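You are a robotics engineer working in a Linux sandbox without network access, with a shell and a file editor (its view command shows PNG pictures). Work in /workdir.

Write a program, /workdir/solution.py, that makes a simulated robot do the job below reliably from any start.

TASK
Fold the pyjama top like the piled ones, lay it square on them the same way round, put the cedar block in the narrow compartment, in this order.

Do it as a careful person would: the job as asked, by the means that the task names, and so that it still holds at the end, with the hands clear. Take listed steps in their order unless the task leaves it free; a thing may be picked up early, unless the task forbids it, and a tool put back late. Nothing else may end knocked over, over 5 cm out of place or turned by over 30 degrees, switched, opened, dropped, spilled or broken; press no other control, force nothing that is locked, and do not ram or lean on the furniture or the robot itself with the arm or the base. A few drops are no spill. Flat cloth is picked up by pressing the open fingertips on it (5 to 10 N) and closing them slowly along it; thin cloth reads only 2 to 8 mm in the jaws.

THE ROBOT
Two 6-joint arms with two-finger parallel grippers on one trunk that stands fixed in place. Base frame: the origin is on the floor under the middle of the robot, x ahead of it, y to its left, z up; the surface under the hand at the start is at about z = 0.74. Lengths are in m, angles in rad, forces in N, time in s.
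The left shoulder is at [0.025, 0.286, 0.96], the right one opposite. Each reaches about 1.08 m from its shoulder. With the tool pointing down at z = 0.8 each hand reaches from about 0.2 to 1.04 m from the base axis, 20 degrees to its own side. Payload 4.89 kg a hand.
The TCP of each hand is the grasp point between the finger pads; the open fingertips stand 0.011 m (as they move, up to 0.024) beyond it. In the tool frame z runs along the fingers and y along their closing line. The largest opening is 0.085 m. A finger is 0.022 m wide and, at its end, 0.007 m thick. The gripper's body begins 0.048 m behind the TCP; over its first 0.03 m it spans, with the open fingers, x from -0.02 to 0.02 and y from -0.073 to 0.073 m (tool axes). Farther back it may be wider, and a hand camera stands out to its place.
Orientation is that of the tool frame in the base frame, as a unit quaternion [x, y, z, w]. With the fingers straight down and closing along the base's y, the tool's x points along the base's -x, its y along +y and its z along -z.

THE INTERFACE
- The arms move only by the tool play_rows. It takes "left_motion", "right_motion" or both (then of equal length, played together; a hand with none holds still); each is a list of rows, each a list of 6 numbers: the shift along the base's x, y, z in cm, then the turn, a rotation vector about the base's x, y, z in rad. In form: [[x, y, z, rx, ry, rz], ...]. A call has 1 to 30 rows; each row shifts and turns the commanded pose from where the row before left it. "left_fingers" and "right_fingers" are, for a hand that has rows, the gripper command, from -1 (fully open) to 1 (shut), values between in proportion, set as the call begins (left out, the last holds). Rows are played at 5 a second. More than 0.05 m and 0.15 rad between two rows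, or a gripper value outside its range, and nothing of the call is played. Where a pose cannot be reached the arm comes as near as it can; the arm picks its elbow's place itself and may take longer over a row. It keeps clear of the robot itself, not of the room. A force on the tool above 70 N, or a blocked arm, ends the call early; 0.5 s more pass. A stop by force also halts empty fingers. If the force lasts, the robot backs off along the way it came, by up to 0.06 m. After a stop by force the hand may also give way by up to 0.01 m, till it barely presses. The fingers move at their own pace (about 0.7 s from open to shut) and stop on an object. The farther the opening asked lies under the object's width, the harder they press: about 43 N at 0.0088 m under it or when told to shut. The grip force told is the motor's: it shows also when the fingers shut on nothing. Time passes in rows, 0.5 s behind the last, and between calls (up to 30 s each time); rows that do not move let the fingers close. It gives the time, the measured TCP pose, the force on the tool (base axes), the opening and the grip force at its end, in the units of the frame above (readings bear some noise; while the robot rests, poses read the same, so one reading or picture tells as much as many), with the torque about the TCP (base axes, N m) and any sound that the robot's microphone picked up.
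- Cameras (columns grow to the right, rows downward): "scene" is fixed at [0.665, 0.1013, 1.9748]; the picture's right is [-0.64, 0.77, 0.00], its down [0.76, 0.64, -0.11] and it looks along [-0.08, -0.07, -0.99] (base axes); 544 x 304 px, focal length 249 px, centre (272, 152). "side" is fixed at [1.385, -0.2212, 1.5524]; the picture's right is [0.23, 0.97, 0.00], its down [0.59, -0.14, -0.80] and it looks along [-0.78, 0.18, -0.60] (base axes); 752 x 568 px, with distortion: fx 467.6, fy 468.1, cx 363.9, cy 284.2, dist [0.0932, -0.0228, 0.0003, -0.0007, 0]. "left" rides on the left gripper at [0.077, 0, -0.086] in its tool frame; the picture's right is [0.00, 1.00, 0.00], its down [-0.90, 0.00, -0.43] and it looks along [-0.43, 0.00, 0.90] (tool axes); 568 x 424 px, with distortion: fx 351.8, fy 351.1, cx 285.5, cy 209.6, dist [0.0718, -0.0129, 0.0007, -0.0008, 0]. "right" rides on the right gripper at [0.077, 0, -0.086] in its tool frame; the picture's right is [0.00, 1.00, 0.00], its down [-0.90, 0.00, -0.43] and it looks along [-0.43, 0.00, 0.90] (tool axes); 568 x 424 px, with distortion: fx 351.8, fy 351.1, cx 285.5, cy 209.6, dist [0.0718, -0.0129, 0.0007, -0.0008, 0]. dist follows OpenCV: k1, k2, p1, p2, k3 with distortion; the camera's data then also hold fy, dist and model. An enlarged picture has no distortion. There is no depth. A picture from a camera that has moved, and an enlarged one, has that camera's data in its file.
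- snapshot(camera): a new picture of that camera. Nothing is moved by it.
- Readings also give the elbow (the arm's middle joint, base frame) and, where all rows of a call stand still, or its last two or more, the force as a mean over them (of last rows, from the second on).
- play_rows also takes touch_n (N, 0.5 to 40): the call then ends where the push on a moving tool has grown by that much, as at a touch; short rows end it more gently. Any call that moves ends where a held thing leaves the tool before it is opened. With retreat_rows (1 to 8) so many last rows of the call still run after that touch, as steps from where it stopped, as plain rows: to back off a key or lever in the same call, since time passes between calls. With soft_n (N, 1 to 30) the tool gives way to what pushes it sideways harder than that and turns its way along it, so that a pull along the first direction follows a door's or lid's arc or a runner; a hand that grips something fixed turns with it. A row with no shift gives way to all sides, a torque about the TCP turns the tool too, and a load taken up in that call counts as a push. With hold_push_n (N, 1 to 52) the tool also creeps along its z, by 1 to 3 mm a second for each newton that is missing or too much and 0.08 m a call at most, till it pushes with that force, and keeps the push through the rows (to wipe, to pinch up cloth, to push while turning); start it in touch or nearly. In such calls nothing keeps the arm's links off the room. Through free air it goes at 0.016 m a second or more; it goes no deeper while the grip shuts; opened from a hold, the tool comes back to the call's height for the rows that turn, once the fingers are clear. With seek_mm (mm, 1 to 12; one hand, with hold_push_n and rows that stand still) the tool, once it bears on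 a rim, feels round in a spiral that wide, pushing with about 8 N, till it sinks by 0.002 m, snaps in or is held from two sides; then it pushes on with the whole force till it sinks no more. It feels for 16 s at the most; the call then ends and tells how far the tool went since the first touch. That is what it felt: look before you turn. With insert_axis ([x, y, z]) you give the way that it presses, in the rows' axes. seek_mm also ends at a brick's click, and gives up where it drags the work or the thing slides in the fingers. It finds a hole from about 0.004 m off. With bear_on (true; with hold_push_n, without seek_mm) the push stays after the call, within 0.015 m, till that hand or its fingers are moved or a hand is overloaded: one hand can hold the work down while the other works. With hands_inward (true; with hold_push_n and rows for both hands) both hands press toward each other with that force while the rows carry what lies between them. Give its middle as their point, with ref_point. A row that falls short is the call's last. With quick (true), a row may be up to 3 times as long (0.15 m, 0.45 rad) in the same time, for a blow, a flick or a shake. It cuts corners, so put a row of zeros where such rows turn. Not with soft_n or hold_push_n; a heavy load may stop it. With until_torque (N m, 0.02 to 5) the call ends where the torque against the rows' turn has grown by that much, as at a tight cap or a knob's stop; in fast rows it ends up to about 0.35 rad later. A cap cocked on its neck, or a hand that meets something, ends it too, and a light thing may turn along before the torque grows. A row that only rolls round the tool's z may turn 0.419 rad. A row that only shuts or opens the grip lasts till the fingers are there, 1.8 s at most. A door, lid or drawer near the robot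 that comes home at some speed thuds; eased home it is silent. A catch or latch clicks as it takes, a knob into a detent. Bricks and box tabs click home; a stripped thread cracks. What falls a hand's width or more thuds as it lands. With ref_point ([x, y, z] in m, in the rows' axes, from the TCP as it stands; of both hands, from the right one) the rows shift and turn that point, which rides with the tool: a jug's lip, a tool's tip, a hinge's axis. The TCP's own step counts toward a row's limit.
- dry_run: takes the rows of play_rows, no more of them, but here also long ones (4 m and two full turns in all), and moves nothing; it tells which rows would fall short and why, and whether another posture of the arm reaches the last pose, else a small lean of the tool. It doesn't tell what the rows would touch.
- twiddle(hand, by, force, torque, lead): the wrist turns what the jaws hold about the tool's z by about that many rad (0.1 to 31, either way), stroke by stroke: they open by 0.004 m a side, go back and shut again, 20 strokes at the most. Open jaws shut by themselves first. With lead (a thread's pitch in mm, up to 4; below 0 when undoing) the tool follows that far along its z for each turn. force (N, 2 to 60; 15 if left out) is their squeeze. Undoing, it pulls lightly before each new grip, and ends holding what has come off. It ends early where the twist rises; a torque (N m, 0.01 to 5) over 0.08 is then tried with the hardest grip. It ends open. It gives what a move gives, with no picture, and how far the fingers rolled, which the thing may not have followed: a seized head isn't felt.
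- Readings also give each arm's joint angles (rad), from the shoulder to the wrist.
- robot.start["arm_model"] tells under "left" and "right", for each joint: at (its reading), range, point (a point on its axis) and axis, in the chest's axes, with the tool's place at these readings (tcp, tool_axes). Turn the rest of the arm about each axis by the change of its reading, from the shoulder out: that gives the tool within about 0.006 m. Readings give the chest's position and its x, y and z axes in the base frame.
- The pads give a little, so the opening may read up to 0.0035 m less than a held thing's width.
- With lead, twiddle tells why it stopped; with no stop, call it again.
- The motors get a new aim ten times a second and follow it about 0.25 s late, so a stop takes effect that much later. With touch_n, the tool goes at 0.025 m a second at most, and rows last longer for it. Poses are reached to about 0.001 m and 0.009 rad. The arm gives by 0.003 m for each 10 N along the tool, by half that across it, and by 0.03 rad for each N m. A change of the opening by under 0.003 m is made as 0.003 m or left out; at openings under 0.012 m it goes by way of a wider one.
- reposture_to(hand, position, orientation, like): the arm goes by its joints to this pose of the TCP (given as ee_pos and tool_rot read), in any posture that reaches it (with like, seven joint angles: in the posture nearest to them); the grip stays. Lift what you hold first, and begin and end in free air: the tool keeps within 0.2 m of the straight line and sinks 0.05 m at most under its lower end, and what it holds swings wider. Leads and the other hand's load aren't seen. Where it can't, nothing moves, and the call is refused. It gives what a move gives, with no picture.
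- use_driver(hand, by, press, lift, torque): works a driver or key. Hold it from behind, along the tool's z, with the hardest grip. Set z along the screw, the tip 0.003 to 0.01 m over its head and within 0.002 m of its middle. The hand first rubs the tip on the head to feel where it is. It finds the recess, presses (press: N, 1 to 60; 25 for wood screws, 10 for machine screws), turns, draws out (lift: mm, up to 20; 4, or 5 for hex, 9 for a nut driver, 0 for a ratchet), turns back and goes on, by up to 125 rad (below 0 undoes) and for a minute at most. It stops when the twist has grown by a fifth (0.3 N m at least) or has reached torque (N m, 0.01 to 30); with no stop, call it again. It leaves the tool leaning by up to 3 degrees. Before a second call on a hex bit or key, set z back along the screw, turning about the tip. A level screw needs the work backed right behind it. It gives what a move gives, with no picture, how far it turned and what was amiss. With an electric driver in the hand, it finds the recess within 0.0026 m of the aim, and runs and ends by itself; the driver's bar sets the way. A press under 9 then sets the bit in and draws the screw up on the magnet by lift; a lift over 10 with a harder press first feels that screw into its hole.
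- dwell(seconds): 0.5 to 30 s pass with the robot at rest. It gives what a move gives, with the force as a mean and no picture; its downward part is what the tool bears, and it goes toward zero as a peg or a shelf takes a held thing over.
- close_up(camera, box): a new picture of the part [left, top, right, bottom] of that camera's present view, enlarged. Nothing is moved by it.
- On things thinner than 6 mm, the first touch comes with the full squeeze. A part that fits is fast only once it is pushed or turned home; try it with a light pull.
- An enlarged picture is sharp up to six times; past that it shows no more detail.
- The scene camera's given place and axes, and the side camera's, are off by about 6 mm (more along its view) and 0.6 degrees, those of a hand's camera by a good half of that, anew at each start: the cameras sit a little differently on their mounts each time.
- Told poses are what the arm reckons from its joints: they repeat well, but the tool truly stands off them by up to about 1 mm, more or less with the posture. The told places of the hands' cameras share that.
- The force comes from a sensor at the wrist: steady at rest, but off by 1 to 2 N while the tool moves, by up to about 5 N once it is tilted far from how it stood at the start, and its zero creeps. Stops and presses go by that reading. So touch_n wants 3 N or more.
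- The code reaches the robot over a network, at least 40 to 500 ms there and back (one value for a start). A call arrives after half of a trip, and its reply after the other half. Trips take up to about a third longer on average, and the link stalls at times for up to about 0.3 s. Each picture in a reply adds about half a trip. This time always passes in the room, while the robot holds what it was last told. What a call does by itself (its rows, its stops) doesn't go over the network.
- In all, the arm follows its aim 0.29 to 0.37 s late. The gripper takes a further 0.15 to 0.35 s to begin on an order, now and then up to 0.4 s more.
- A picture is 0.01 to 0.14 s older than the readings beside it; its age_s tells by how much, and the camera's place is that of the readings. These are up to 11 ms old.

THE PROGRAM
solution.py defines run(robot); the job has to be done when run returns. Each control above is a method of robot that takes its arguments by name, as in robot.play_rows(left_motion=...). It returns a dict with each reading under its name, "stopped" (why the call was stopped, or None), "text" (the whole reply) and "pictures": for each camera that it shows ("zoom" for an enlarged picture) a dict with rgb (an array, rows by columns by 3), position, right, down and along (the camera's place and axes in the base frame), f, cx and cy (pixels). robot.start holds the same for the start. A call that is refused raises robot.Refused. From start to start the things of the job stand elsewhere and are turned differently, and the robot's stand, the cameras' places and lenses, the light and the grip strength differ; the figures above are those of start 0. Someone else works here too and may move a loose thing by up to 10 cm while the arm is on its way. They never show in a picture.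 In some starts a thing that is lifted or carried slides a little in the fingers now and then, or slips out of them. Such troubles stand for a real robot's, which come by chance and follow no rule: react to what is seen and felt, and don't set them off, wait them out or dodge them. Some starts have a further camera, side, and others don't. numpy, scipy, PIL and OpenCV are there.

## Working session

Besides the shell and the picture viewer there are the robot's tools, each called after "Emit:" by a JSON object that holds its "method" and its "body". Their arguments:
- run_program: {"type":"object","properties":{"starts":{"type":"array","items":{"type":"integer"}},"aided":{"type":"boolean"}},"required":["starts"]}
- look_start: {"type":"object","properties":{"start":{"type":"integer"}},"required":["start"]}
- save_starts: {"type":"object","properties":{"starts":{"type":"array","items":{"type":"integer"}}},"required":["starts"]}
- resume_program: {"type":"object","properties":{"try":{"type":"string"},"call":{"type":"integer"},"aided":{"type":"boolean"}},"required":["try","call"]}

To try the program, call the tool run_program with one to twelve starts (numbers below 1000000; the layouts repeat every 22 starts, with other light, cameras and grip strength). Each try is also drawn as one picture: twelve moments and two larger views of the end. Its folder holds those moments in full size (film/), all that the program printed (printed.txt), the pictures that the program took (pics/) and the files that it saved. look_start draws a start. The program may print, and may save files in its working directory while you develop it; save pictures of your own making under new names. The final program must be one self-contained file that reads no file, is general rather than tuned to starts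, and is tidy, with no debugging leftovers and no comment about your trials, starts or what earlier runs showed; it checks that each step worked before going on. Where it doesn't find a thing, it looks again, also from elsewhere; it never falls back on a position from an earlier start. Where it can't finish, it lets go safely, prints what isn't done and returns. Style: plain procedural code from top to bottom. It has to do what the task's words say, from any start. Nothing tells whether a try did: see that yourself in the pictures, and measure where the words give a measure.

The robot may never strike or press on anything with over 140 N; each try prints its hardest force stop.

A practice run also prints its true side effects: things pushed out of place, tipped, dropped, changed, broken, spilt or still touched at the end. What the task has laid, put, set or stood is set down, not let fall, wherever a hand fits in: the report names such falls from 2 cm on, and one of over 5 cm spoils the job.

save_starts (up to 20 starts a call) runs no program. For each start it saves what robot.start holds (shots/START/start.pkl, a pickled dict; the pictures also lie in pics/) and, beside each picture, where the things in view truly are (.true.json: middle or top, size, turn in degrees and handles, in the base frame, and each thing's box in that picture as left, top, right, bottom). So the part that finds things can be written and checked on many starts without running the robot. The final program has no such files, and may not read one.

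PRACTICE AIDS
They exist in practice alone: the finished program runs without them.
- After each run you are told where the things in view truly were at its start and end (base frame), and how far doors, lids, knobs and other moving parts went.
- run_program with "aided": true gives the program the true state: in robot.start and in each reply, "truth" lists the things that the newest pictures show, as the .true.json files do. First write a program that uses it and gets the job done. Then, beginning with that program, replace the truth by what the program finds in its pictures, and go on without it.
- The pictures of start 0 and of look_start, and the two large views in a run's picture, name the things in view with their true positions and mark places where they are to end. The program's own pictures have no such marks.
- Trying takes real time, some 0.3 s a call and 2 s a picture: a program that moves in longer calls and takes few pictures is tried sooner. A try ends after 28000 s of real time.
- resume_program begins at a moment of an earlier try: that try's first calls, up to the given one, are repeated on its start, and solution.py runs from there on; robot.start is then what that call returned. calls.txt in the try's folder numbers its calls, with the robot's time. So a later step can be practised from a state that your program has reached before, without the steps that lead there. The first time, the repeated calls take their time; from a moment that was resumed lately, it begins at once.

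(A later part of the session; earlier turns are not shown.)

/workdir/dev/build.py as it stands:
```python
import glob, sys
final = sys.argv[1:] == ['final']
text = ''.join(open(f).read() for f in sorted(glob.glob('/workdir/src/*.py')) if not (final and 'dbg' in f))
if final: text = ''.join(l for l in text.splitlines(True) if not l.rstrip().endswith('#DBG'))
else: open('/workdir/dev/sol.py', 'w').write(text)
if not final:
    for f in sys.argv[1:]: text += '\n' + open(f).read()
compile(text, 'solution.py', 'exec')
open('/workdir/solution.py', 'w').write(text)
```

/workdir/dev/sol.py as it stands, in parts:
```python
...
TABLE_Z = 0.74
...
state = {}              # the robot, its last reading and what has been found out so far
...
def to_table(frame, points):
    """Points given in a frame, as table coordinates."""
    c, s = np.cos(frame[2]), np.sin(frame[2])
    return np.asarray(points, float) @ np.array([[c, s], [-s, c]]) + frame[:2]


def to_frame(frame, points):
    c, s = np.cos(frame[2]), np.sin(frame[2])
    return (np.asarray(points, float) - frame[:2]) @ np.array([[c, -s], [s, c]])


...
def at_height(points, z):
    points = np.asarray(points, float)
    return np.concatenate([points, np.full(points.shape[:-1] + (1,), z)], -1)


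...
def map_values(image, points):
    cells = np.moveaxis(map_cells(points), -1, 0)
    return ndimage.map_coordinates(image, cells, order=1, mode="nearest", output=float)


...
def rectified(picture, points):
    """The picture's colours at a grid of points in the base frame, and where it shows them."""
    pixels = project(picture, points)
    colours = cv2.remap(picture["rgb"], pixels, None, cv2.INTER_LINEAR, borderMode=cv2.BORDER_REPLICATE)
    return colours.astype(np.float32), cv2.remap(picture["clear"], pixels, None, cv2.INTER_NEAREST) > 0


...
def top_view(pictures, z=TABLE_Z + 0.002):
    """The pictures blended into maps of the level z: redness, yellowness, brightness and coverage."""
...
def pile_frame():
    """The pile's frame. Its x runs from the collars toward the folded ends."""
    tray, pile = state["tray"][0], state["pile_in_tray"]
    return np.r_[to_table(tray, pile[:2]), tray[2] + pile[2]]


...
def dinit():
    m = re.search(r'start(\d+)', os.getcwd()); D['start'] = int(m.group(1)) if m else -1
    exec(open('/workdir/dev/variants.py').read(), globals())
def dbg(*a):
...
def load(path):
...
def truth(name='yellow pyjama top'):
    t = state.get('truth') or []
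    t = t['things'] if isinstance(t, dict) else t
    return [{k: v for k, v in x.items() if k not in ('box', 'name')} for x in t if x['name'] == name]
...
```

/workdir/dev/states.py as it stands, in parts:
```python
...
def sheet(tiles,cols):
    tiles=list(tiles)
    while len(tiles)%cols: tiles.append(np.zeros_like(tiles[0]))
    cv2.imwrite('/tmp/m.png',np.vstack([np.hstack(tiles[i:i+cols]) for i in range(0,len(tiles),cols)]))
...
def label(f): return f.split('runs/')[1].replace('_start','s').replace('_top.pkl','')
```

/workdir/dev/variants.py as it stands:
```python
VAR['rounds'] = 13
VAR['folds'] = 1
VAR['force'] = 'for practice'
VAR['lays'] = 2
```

View /tmp/m.png

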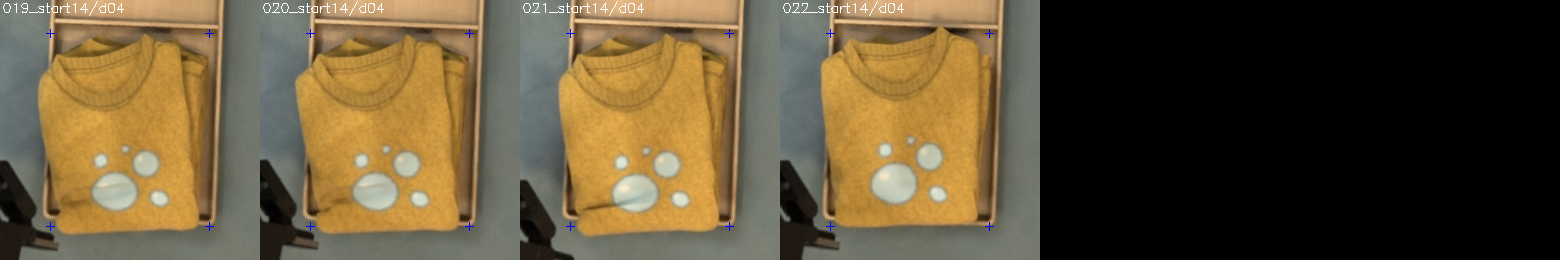

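```bash
cd /workdir; python3 dev/build.py; cat > /tmp/t6.py <<'E'
import sys,glob; sys.path.insert(0,'/workdir/dev')
from states import *
import sol
sol.dbg=lambda *a: None
def grooves(view):
    shade=np.log(view["bright"]+0.01)
    return np.clip(cv2.GaussianBlur(shade,(0,0),1.6)-cv2.GaussianBlur(shade,(0,0),0.5),-0.05,0.05)
def collar_place(view,pile):
    g=grooves(view); t=np.linspace(-1.25,1.25,41)
    best=[]
    for w in (0.052,0.058,0.064):
      for dep in (0.058,0.066):
        seam=np.stack([dep*(np.cos(t)-0.6),w*np.sin(t)],-1)
        for a in np.arange(-0.25,0.26,0.05):
            grid=np.array(list(itertools.product(np.arange(-0.1,-0.02,0.0015),np.arange(-0.04,0.04,0.0015))))
            sc=map_values(g,to_table(pile,grid[:,None]+to_table([0,0,a],seam))).mean(1)
            best.append((sc.max(),grid[sc.argmax()],a,w,dep,to_table(pile,grid[sc.argmax()]+to_table([0,0,a],seam))))
    return max(best,key=lambda b:b[0])
tiles=[]
for f in sorted(glob.glob('/workdir/runs/01[789]*/d*_stack.pkl')+glob.glob('/workdir/runs/022*/d*_stack.pkl'))+sorted(glob.glob('/workdir/runs/018*/d04_pile.pkl'))[:4]:
    pics=load(f); 
    try: pile=pile_frame()
    except KeyError: pile=np.r_[to_table(state['tray'][0],(0.044,0)),state['tray'][0][2]]
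    z=TABLE_Z+(0.06 if 'stack' in f else 0.045)
    view=top_view(pics[:1],z); b=collar_place(view,pile); t=truth()
    neck=to_frame(pile,t[0]['neck'][:2]) if t and 'stack' in f else np.zeros(2)
    print(label(f),'%.4f'%b[0],(1000*b[1]).round(),'%.2f'%b[2],b[3],b[4],'true',(1000*neck).round())
    W=220; g=np.stack(np.meshgrid(np.linspace(-0.14,0.04,W*3//4),np.linspace(-0.12,0.12,W),indexing='ij'),-1)
    c,sh=rectified(pics[0],at_height(to_table(pile,g),z).astype(np.float32)); im=np.ascontiguousarray(np.clip(c[...,::-1],0,255).astype(np.uint8))
    for p in to_frame(pile,b[5])[::4]: cv2.circle(im,(int((p[1]+0.12)/0.24*W),int((p[0]+0.14)/0.24*W)),1,(255,0,0),-1)
    cv2.putText(im,label(f)[:10],(2,12),0,0.4,(255,255,255),1); tiles.append(im)
sheet(tiles,7)
E
python3 /tmp/t6.py
```

```text
017s10/d30_stack.pkl 0.0418 [-62.  -8.] -0.05 0.058 0.058 true [-95.  -2.]
017s14/d32_stack.pkl 0.0357 [-76.  10.] 0.25 0.058 0.058 true [-97.  -2.]
017s17/d30_stack.pkl 0.0404 [-65.  14.] -0.00 0.058 0.058 true [-108.   10.]
017s4/d36_stack.pkl 0.0430 [-70. -13.] -0.15 0.058 0.058 true [-98.  -4.]
018s14/d23_stack.pkl 0.0432 [-44. -26.] 0.20 0.058 0.058 true [-83. -29.]
018s14/d27_stack.pkl 0.0405 [-49. -31.] 0.10 0.058 0.066 true [-90. -31.]
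018s15/d31_stack.pkl 0.0381 [-55.  -5.] 0.20 0.058 0.058 true [-87. -10.]
018s16/d21_stack.pkl 0.0386 [-71.  -5.] 0.10 0.064 0.066 true [-98.  -4.]
018s16/d25_stack.pkl 0.0391 [-56.  -1.] 0.10 0.058 0.058 true [-94.  -5.]
018s18/d25_stack.pkl 0.0371 [-79.  23.] 0.25 0.058 0.058 true [-100.    2.]
018s18/d29_stack.pkl 0.0411 [-50.  -1.] 0.15 0.052 0.058 true [-82. -22.]
018s2/d22_stack.pkl 0.0407 [-68. -13.] 0.15 0.058 0.058 true [-100.  -17.]
018s2/d26_stack.pkl 0.0417 [-52. -20.] 0.05 0.052 0.058 true [-100.  -16.]
018s5/d22_stack.pkl 0.0383 [-68. -13.] 0.10 0.058 0.058 true [-93. -10.]
018s5/d26_stack.pkl 0.0388 [-55.  -4.] -0.15 0.058 0.066 true [-81.  10.]
018s7/d28_stack.pkl 0.0397 [-65.  -7.] 0.05 0.058 0.058 true [-99.  -9.]
018s7/d32_stack.pkl 0.0402 [-56. -13.] 0.20 0.058 0.058 true [-90. -20.]
019s14/d04_stack.pkl 0.0432 [-50. -31.] 0.10 0.058 0.058 true [-88. -29.]
022s14/d04_stack.pkl 0.0427 [-64. -11.] 0.15 0.058 0.058 true [-101.  -12.]
018s0/d04_pile.pkl 0.0414 [-61.   1.] 0.05 0.052 0.058 true [0. 0.]
018s1/d04_pile.pkl 0.0412 [-61.  -4.] -0.10 0.052 0.058 true [0. 0.]
018s14/d04_pile.pkl 0.0407 [-61.  -1.] -0.00 0.052 0.058 true [0. 0.]
018s15/d04_pile.pkl 0.0421 [-61.  -2.] -0.05 0.052 0.058 true [0. 0.]
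```

View /tmp/m.png

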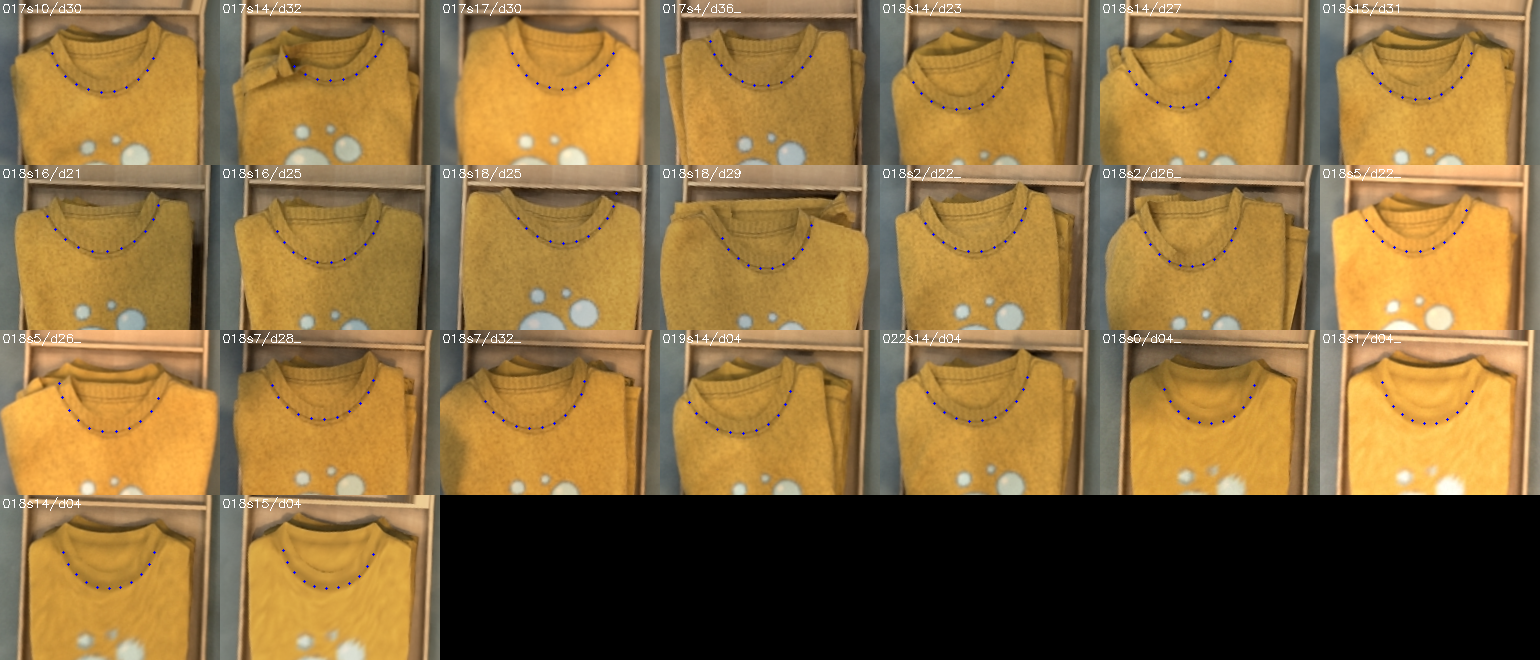

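```bash
cd /workdir; ls; ls src dev; wc -l src/*; cat dev/variants.py; cat dev/build.py
```

```text
dev
pics
runs
shots
solution.py
src
start0
dev:
__pycache__
build.py
dset.py
e_fold.py
e_lay.py
e_pinch.py
e_tr.py
e_tr2.py
e_tray.py
layouts.py
lays.sh
lib.py
mkset.py
mock.py
mont.py
old_spread.txt
plans.sh
queue.txt
rv.sh
sol.py
states.py
t_crease.py
t_pile.py
t_plans.py
v_after.py
v_stack.py
variants.py

src:
10_head.py
20_arm.py
30_cam.py
40_find.py
50_shape.py
55_hold.py
60_spread.py
70_fold.py
75_stack.py
80_block.py
90_run.py
95_dbg.py
   84 src/10_head.py
  225 src/20_arm.py
  184 src/30_cam.py
  173 src/40_find.py
  138 src/50_shape.py
  180 src/55_hold.py
  238 src/60_spread.py
  105 src/70_fold.py
  261 src/75_stack.py
  118 src/80_block.py
   36 src/90_run.py
   84 src/95_dbg.py
 1826 total
VAR['rounds'] = 13
VAR['folds'] = 1
VAR['force'] = 'for practice'
VAR['lays'] = 2
import glob, sys
final = sys.argv[1:] == ['final']
text = ''.join(open(f).read() for f in sorted(glob.glob('/workdir/src/*.py')) if not (final and 'dbg' in f))
if final: text = ''.join(l for l in text.splitlines(True) if not l.rstrip().endswith('#DBG'))
else: open('/workdir/dev/sol.py', 'w').write(text)
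if not final:
    for f in sys.argv[1:]: text += '\n' + open(f).read()
compile(text, 'solution.py', 'exec')
open('/workdir/solution.py', 'w').write(text)
```

```bash
cd /workdir; cat src/75_stack.py; cat /tmp/t6.py
```

```text
# ---------------------------------------------------------------- the tray and its pile

TRAY_SIZE, TRAY_HEIGHT = np.array([0.33, 0.22]), 0.022
PILE_SIZE, PILE_HEIGHT, STACK_HEIGHT = np.array([0.223, 0.184]), 0.048, 0.066
PILE_OUTLINE = np.array([[-0.096, 0.0], [-0.099, 0.026], [-0.106, 0.049], [-0.095, 0.063], [-0.086, 0.087], [-0.07, 0.09],
                         [0.09, 0.084], [0.103, 0.076], [0.108, 0.06], [0.11, 0.0]])
COMPARTMENT, COMPARTMENT_SIZE, COMPARTMENT_FLOOR = np.array([-0.124, 0.0]), np.array([0.064, 0.2]), 0.006


def mirrored(half):
    """Evenly spaced points on a line and on its mirror image beyond the x axis."""
    return np.vstack([along_line(np.asarray(half) * mirror, 0.005) for mirror in BOTH_SIDES])


def fit_outline(mask, line, guesses):
    """The frame, near one of the guesses, in which a line lies on the outline of the mask's largest region."""
    blobs = regions(opened(mask, 3), 0.01)
    if not blobs:
        return None
    depth = cv2.GaussianBlur(signed_distance(ndimage.binary_fill_holes(blobs[0])), (0, 0), 0.8)
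    frames = [fit_line(depth, line, fit_line(depth, line, guess, 0.01)) for guess in guesses]
    gaps = [np.abs(map_values(depth, to_table(frame, line))) for frame in frames]
    best = np.argmin(np.mean(gaps, axis=1))
    dbg('fit', frames[best], np.percentile(gaps[best], [50, 70, 95]), np.mean(gaps, axis=1)) #DBG
    return frames[best] if np.percentile(gaps[best], 70) < 0.005 else None


def cloth_on_tray(view, margin):
    """Where a view shows well lit cloth on the tray and round it."""
    cloth = view["seen"] & (view["yellow"] > 0.5) & (view["red"] < view["yellow"])
    cloth &= map_polygon(box_corners(*state["tray"], margin))
    if not cloth.any():
        raise Failed("the pile is not to be seen")
    return opened(cloth & (view["bright"] > 0.65 * np.median(view["bright"][cloth])), 5)


def locate_tray():
    """Measure the tray by its end with the narrow compartment. The x of its frame runs toward the pile."""
    x, y = TRAY_SIZE / 2
    rim = np.vstack([mirrored([[-0.02, y], [0.02 - x, y]]), mirrored([[-x, y - 0.02], [-x, 0.0]])])
    for turn in (0.0, 0.5, -0.5):
        tray = state["tray"][0]
        picture = look_at(at_height(to_table(tray, (-0.11, 0)), TABLE_Z + TRAY_HEIGHT), 0.42, turn)
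        dump('tray', [picture]) #DBG
        view = top_view([picture], TABLE_Z + TRAY_HEIGHT)
        around = map_polygon(box_corners(tray, TRAY_SIZE, 0.03)) & map_polygon(box_corners(*state["table"], -0.004))
        tray = fit_outline(view["seen"] & around & (view["red"] + view["yellow"] > 0.27), rim, [tray])
        if tray is not None and view["seen"][map_polygon(to_table(tray, rectangle(-x - 0.004, -0.1, -0.08, 0.08)))].all():
            state["tray"] = tray, TRAY_SIZE
            map_free_space()
            return tray
        look_round(("tray",))
    raise Failed("the tray cannot be made out")


def print_place(view, pile):
    """The middle, in the pile's frame, and the area of the white print on whatever lies uppermost there."""
    within = view["seen"] & map_polygon(box_corners(pile, PILE_SIZE, -0.008))
    level = np.median(view["bright"][within])
    white = mask_points(opened(within & (view["yellow"] < 0.2) & (view["red"] < 0.1) & (view["bright"] > level), 3))
    return (to_frame(pile, white.mean(0)) if len(white) else np.zeros(2)), len(white) * MAP_CELL ** 2


def pile_frame():
    """The pile's frame. Its x runs from the collars toward the folded ends."""
    tray, pile = state["tray"][0], state["pile_in_tray"]
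    return np.r_[to_table(tray, pile[:2]), tray[2] + pile[2]]


def locate_pile():
    """Measure the pile and the print on its upper top."""
    for turn in (0.0, 0.5, -0.5):
        tray = locate_tray()
        pile = np.r_[to_table(tray, (0.044, 0)), tray[2]]
        picture = look_at(at_height(pile[:2], TABLE_Z + PILE_HEIGHT), 0.46, turn)
        dump('pile', [picture]) #DBG
        view = top_view([picture], TABLE_Z + PILE_HEIGHT - 0.006)
        pile = fit_outline(cloth_on_tray(view, 0.02), mirrored(PILE_OUTLINE), [pile, pile + [0, 0, np.pi]])
        if pile is not None:
            state["pile_in_tray"] = np.r_[to_frame(tray, pile[:2]), pile[2] - tray[2]]
            state["print"] = print_place(top_view([picture], TABLE_Z + PILE_HEIGHT), pile)
            dbg('tray', tray, np.degrees(wrap(tray[2])) + 90, 'pile', pile, np.degrees(wrap(pile[2])) + 90, state["print"]) #DBG
            return pile
    raise Failed("the pile cannot be made out")


def slide_tray(goal):
    """Take the tray by its rim at the narrow compartment and slide it until it stands in that frame."""
    rim = (0.004 - TRAY_SIZE[0] / 2, 0)
    for _ in range(3):
        tray = locate_tray()
        if frames_agree(tray, goal, 0.012, 0.06):
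            return
        hand = nearer_hand(tray)
        yaw = yaws_for(tray[2])[0]
        grip = grip_pose(hand, to_table(tray, rim), 0.011, yaw)
        travel({hand: grip + RAISED}, {hand: 0.045})
        move({hand: [grip + [0, 0, 0.02, 0, 0, 0]]})
        if not move({hand: [grip]}, step=0.005, touch_n=6):
            hold_still([hand], 1, {hand: 0.0})
            hs('rim', [hand]) #DBG
            if 0.002 < opening(hand) < 0.014:
                end = grip_pose(hand, to_table(goal, rim), 0.011, yaw + wrap(goal[2] - tray[2]))
                move({hand: [end]}, step=0.005, touch_n=20)
                hs('slid', [hand]) #DBG
                state["tray"] = tray + np.r_[measured_pose(hand)[:2] - grip[:2], 0], TRAY_SIZE
            hold_still([hand], 1, {hand: 0.035})
        move({hand: [shifted(hand, z=0.12)]})
    raise Failed("the tray does not slide")


def plan_laying(spots, closing, pile, length):
    """Plan how the packet is hung from two spots on its folded end and laid on the pile, that end last."""
    half, sides, end = np.linalg.norm(spots[0] - spots[1]) / 2 + 0.003, np.sign(np.cos(pile[2])), length / 2 - VAR.get('back', 0.021)
    route = ((end - 0.3, 0.3), (end - 0.28, 0.225), (end - 0.12, PILE_HEIGHT + 0.075), (end, PILE_HEIGHT + VAR.get('drop', 0.017)))
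    if min(spare_reach(h, to_table(pile, (end, sides * SIDE[h] * half)), route[-1][1], 0.55) for h in HANDS) < 0:
        raise Failed("the pile is too far away for both hands")

    def plans(grips, order):
        turn, further, twist = line_turn(grips, pile, sides), {}, 0.0
        for hand, grip in grips.items():
            tilt = to_table([0, 0, turn], grip[4:])
            lift = [pose(grip[:2] - back * direction(closing), z, grip[3], grip[4:])
                    for back, z in ((0.02, 0.105), (0.15, 0.215), (0.15, 0.3))]
            lay = [pose(to_table(pile, (x, sides * SIDE[hand] * half + VAR.get('y', 0.0) + VAR.get('slew', 0.0) * (end - x))), z, grip[3] + turn, tilt) for x, z in route]
            further[hand] = np.array(lift + lay)
            twist += abs((lean_to_reach(hand, lay[-1:])[0, 4:] - tilt) @ direction(pile[2]))
        yield further, VAR.get('twist', 0.0) * twist

    return two_hand_grips(spots, [closing] * 2, plans, 0.005)


def tray_place_for(spots, closing, length):
    """Where the tray has to stand, slid along its length no farther than need be, for both hands to reach the pile."""
    tray, pile, options = state["tray"][0], pile_frame(), []
    for slide in [0.0] + list(np.arange(0.04, 0.31, 0.02)):
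        shift = np.r_[-slide * direction(tray[2]), 0]
        corners = to_frame(state["table"][0], box_corners(tray + shift, TRAY_SIZE))
        if slide and (np.abs(corners) > state["table"][1] / 2 - 0.01).any():
            break
        try:
            options.append((plan_laying(spots, closing, pile + shift, length)[0], tray + shift))
        except Failed:
            continue
        if options[-1][0] > VAR.get('enough', 0.015):
            break
    if not options:
        raise Failed("both hands cannot reach the pile")
    dbg('tray place', max(options, key=lambda option: option[0]), tray) #DBG
    return max(options, key=lambda option: option[0])[1]


def lay_packet(cloth, frame, length):
    """Hang the packet from its folded end and lay it on the pile, which turns its collar to the top."""
    pile = pile_frame()
    _, grips, further = plan_laying(end_spots(cloth, frame, length, 0.018), frame[2], pile, length)
    pinch(grips, VAR.get('pinch', FOLD_PINCH))
    move({h: p[:4] for h, p in further.items()}, step=0.03)
    check_hold(HANDS)
    dsnap('carry', r=110) #DBG
    move({h: p[4:] for h, p in further.items()}, step=0.025)
    hs('down') #DBG
    dbg('lean', [np.linalg.norm(measured_pose(h)[4:]) for h in HANDS]) #DBG
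    if VAR.get('stroke'): #DBG
        hold_still(HANDS, 1, {h: 0.018 for h in HANDS}); move({h: [shifted(h, *(VAR['stroke'] * direction(pile[2])), 0.003)] for h in HANDS}, step=0.008) #DBG
    let_go(HANDS, 0.6 * direction(pile[2]), 0.018)


def creases(view, frame):
    """The area of the sharp grooves in the front of the uppermost top, below its collar and beside its print."""
    plain = (signed_distance(view["seen"] & (view["yellow"] > 0.5)) > 0.005).astype(np.float32)
    wide, narrow = (cv2.GaussianBlur(np.log(view["bright"] + 0.01) * plain, (0, 0), sigma)
                    / np.maximum(cv2.GaussianBlur(plain, (0, 0), sigma), 1e-3) for sigma in (2.5, 0.8))
    front = map_polygon(to_table(frame, rectangle(-0.015, 0.1, -0.07, 0.07)))
    return (front & (plain * (wide - narrow) > 0.08)).sum() * MAP_CELL ** 2


def check_stack():
    """Check that the top lies square on the pile, smooth and with its print where the piled ones have theirs."""
    locate_tray()
    pile = pile_frame()
    picture = look_at(at_height(pile[:2], TABLE_Z + STACK_HEIGHT), 0.46)
    blobs = regions(cloth_on_tray(top_view([picture], TABLE_Z + STACK_HEIGHT - 0.006), 0.05), 0.01)
    points = to_frame(pile, mask_points(blobs[0])) if blobs else np.zeros((1, 2))
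    beyond = np.r_[-points.min(0), points.max(0)] - np.tile(PILE_SIZE / 2, 2)
    view = top_view([picture], TABLE_Z + STACK_HEIGHT)
    place, area = print_place(view, pile)
    shift, share = place - state["print"][0], area / state["print"][1]
    grooves = creases(view, np.r_[to_table(pile, shift), pile[2]])
    dump('stack', [picture]) #DBG
    dbg('on pile: beyond', (1000 * beyond).round(), 'print', (1000 * shift).round(), '%.2f' % share, 'creases %.0f' % (1e6 * grooves), judged()) #DBG
    dsnap('done', at=np.r_[pile[:2], 0.79], r=60) #DBG
    checks = {"stands out": np.abs(beyond).max() < 0.017, "lies off the middle": np.abs(shift).max() < 0.02,
              "is creased": share > 0.88 and grooves < 0.0001}
    for flaw, fine in checks.items():
        if not fine:
            raise Failed(f"the top on the pile {flaw}")
    if VAR.get('force') and not D.get('forced'): D['forced'] = True; raise Failed('for practice') #DBG


def lay_on_pile(cloth, frame, length):
    """Lay the folded top on the pile. Where both hands do not reach that, the tray is slid nearer first."""
    tray = locate_tray()
    place = tray_place_for(end_spots(cloth, frame, length, 0.018), frame[2], length)
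    if np.linalg.norm(place[:2] - tray[:2]) > 0.01:
        say("sliding the tray within reach of both hands")
        state.setdefault("tray_home", tray)
        slide_tray(place)
    locate_pile()
    packet = look_at_packet(frame)
    say("laying the top on the pile")
    lay_packet(*packet)
    check_stack()


def lift_off_tray():
    """Take the top from the tray, on which it lies wholly or in part, and put it down on its bed."""
    say("fetching the top from the tray")
    pile = pile_frame()
    for turn, share in ((0.0, 1.0), (0.5, 0.3), (-0.5, -0.5)):
        view = top_view([look_at(at_height(pile[:2], TABLE_Z + PILE_HEIGHT), 0.5, turn)], TABLE_Z + PILE_HEIGHT / 2)
        cloth = cloth_on_tray(view, 0.15)
        depth = np.minimum(signed_distance(cloth), state["room"] - 0.025)
        outside = mask_points(cloth & ~map_polygon(box_corners(pile, PILE_SIZE, 0.008)))
        if depth.max() > 0.02:
            spot = mask_points(depth == depth.max())[0]
        else:
            toward = to_frame(pile, np.vstack([outside, pile[:2]]).mean(0))
            spot = to_table(pile, share * np.clip(toward, 0.045 - PILE_SIZE / 2, PILE_SIZE / 2 - 0.045))
        hand = nearer_hand(spot)
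        yaw = heading(spot - shoulder(hand)[:2])
        travel({hand: grip_pose(hand, spot, 0.16, yaw)}, {hand: FOLD_PINCH})
        move({hand: [grip_pose(hand, spot, 0.0, yaw)]}, step=0.005, touch_n=4)
        close_on_cloth({hand: measured_pose(hand)}, FOLD_PINCH)
        if holds_cloth(hand):
            return put_down()
        let_go([hand])
    raise Failed("the top is neither on the table nor on the tray")


def return_tray():
    if "tray_home" in state:
        say("pushing the tray back")
        slide_tray(state["tray_home"])
        del state["tray_home"]


def stack_top():
    """Fold the top and lay it on the pile, from the beginning again while that does not come out neat."""
    for attempt in range(VAR.get('folds', 6)):
        try:
            if attempt:
                put_down()
                find_top()
                return_tray()
            return lay_on_pile(*fold_top(*spread_top()))
        except Failed as trouble:
            say(f"not yet: {trouble}")
            if 'would not' in str(trouble): break #DBG
    raise Failed("the top did not come to lie neatly on the pile")
import sys,glob; sys.path.insert(0,'/workdir/dev')
from states import *
import sol
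sol.dbg=lambda *a: None
def grooves(view):
    shade=np.log(view["bright"]+0.01)
    return np.clip(cv2.GaussianBlur(shade,(0,0),1.6)-cv2.GaussianBlur(shade,(0,0),0.5),-0.05,0.05)
def collar_place(view,pile):
    g=grooves(view); t=np.linspace(-1.25,1.25,41)
    best=[]
    for w in (0.052,0.058,0.064):
      for dep in (0.058,0.066):
        seam=np.stack([dep*(np.cos(t)-0.6),w*np.sin(t)],-1)
        for a in np.arange(-0.25,0.26,0.05):
            grid=np.array(list(itertools.product(np.arange(-0.1,-0.02,0.0015),np.arange(-0.04,0.04,0.0015))))
            sc=map_values(g,to_table(pile,grid[:,None]+to_table([0,0,a],seam))).mean(1)
            best.append((sc.max(),grid[sc.argmax()],a,w,dep,to_table(pile,grid[sc.argmax()]+to_table([0,0,a],seam))))
    return max(best,key=lambda b:b[0])
tiles=[]
for f in sorted(glob.glob('/workdir/runs/01[789]*/d*_stack.pkl')+glob.glob('/workdir/runs/022*/d*_stack.pkl'))+sorted(glob.glob('/workdir/runs/018*/d04_pile.pkl'))[:4]:
    pics=load(f); 
    try: pile=pile_frame()
    except KeyError: pile=np.r_[to_table(state['tray'][0],(0.044,0)),state['tray'][0][2]]
    z=TABLE_Z+(0.06 if 'stack' in f else 0.045)
    view=top_view(pics[:1],z); b=collar_place(view,pile); t=truth()
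    neck=to_frame(pile,t[0]['neck'][:2]) if t and 'stack' in f else np.zeros(2)
    print(label(f),'%.4f'%b[0],(1000*b[1]).round(),'%.2f'%b[2],b[3],b[4],'true',(1000*neck).round())
    W=220; g=np.stack(np.meshgrid(np.linspace(-0.14,0.04,W*3//4),np.linspace(-0.12,0.12,W),indexing='ij'),-1)
    c,sh=rectified(pics[0],at_height(to_table(pile,g),z).astype(np.float32)); im=np.ascontiguousarray(np.clip(c[...,::-1],0,255).astype(np.uint8))
    for p in to_frame(pile,b[5])[::4]: cv2.circle(im,(int((p[1]+0.12)/0.24*W),int((p[0]+0.14)/0.24*W)),1,(255,0,0),-1)
    cv2.putText(im,label(f)[:10],(2,12),0,0.4,(255,255,255),1); tiles.append(im)
sheet(tiles,7)
```

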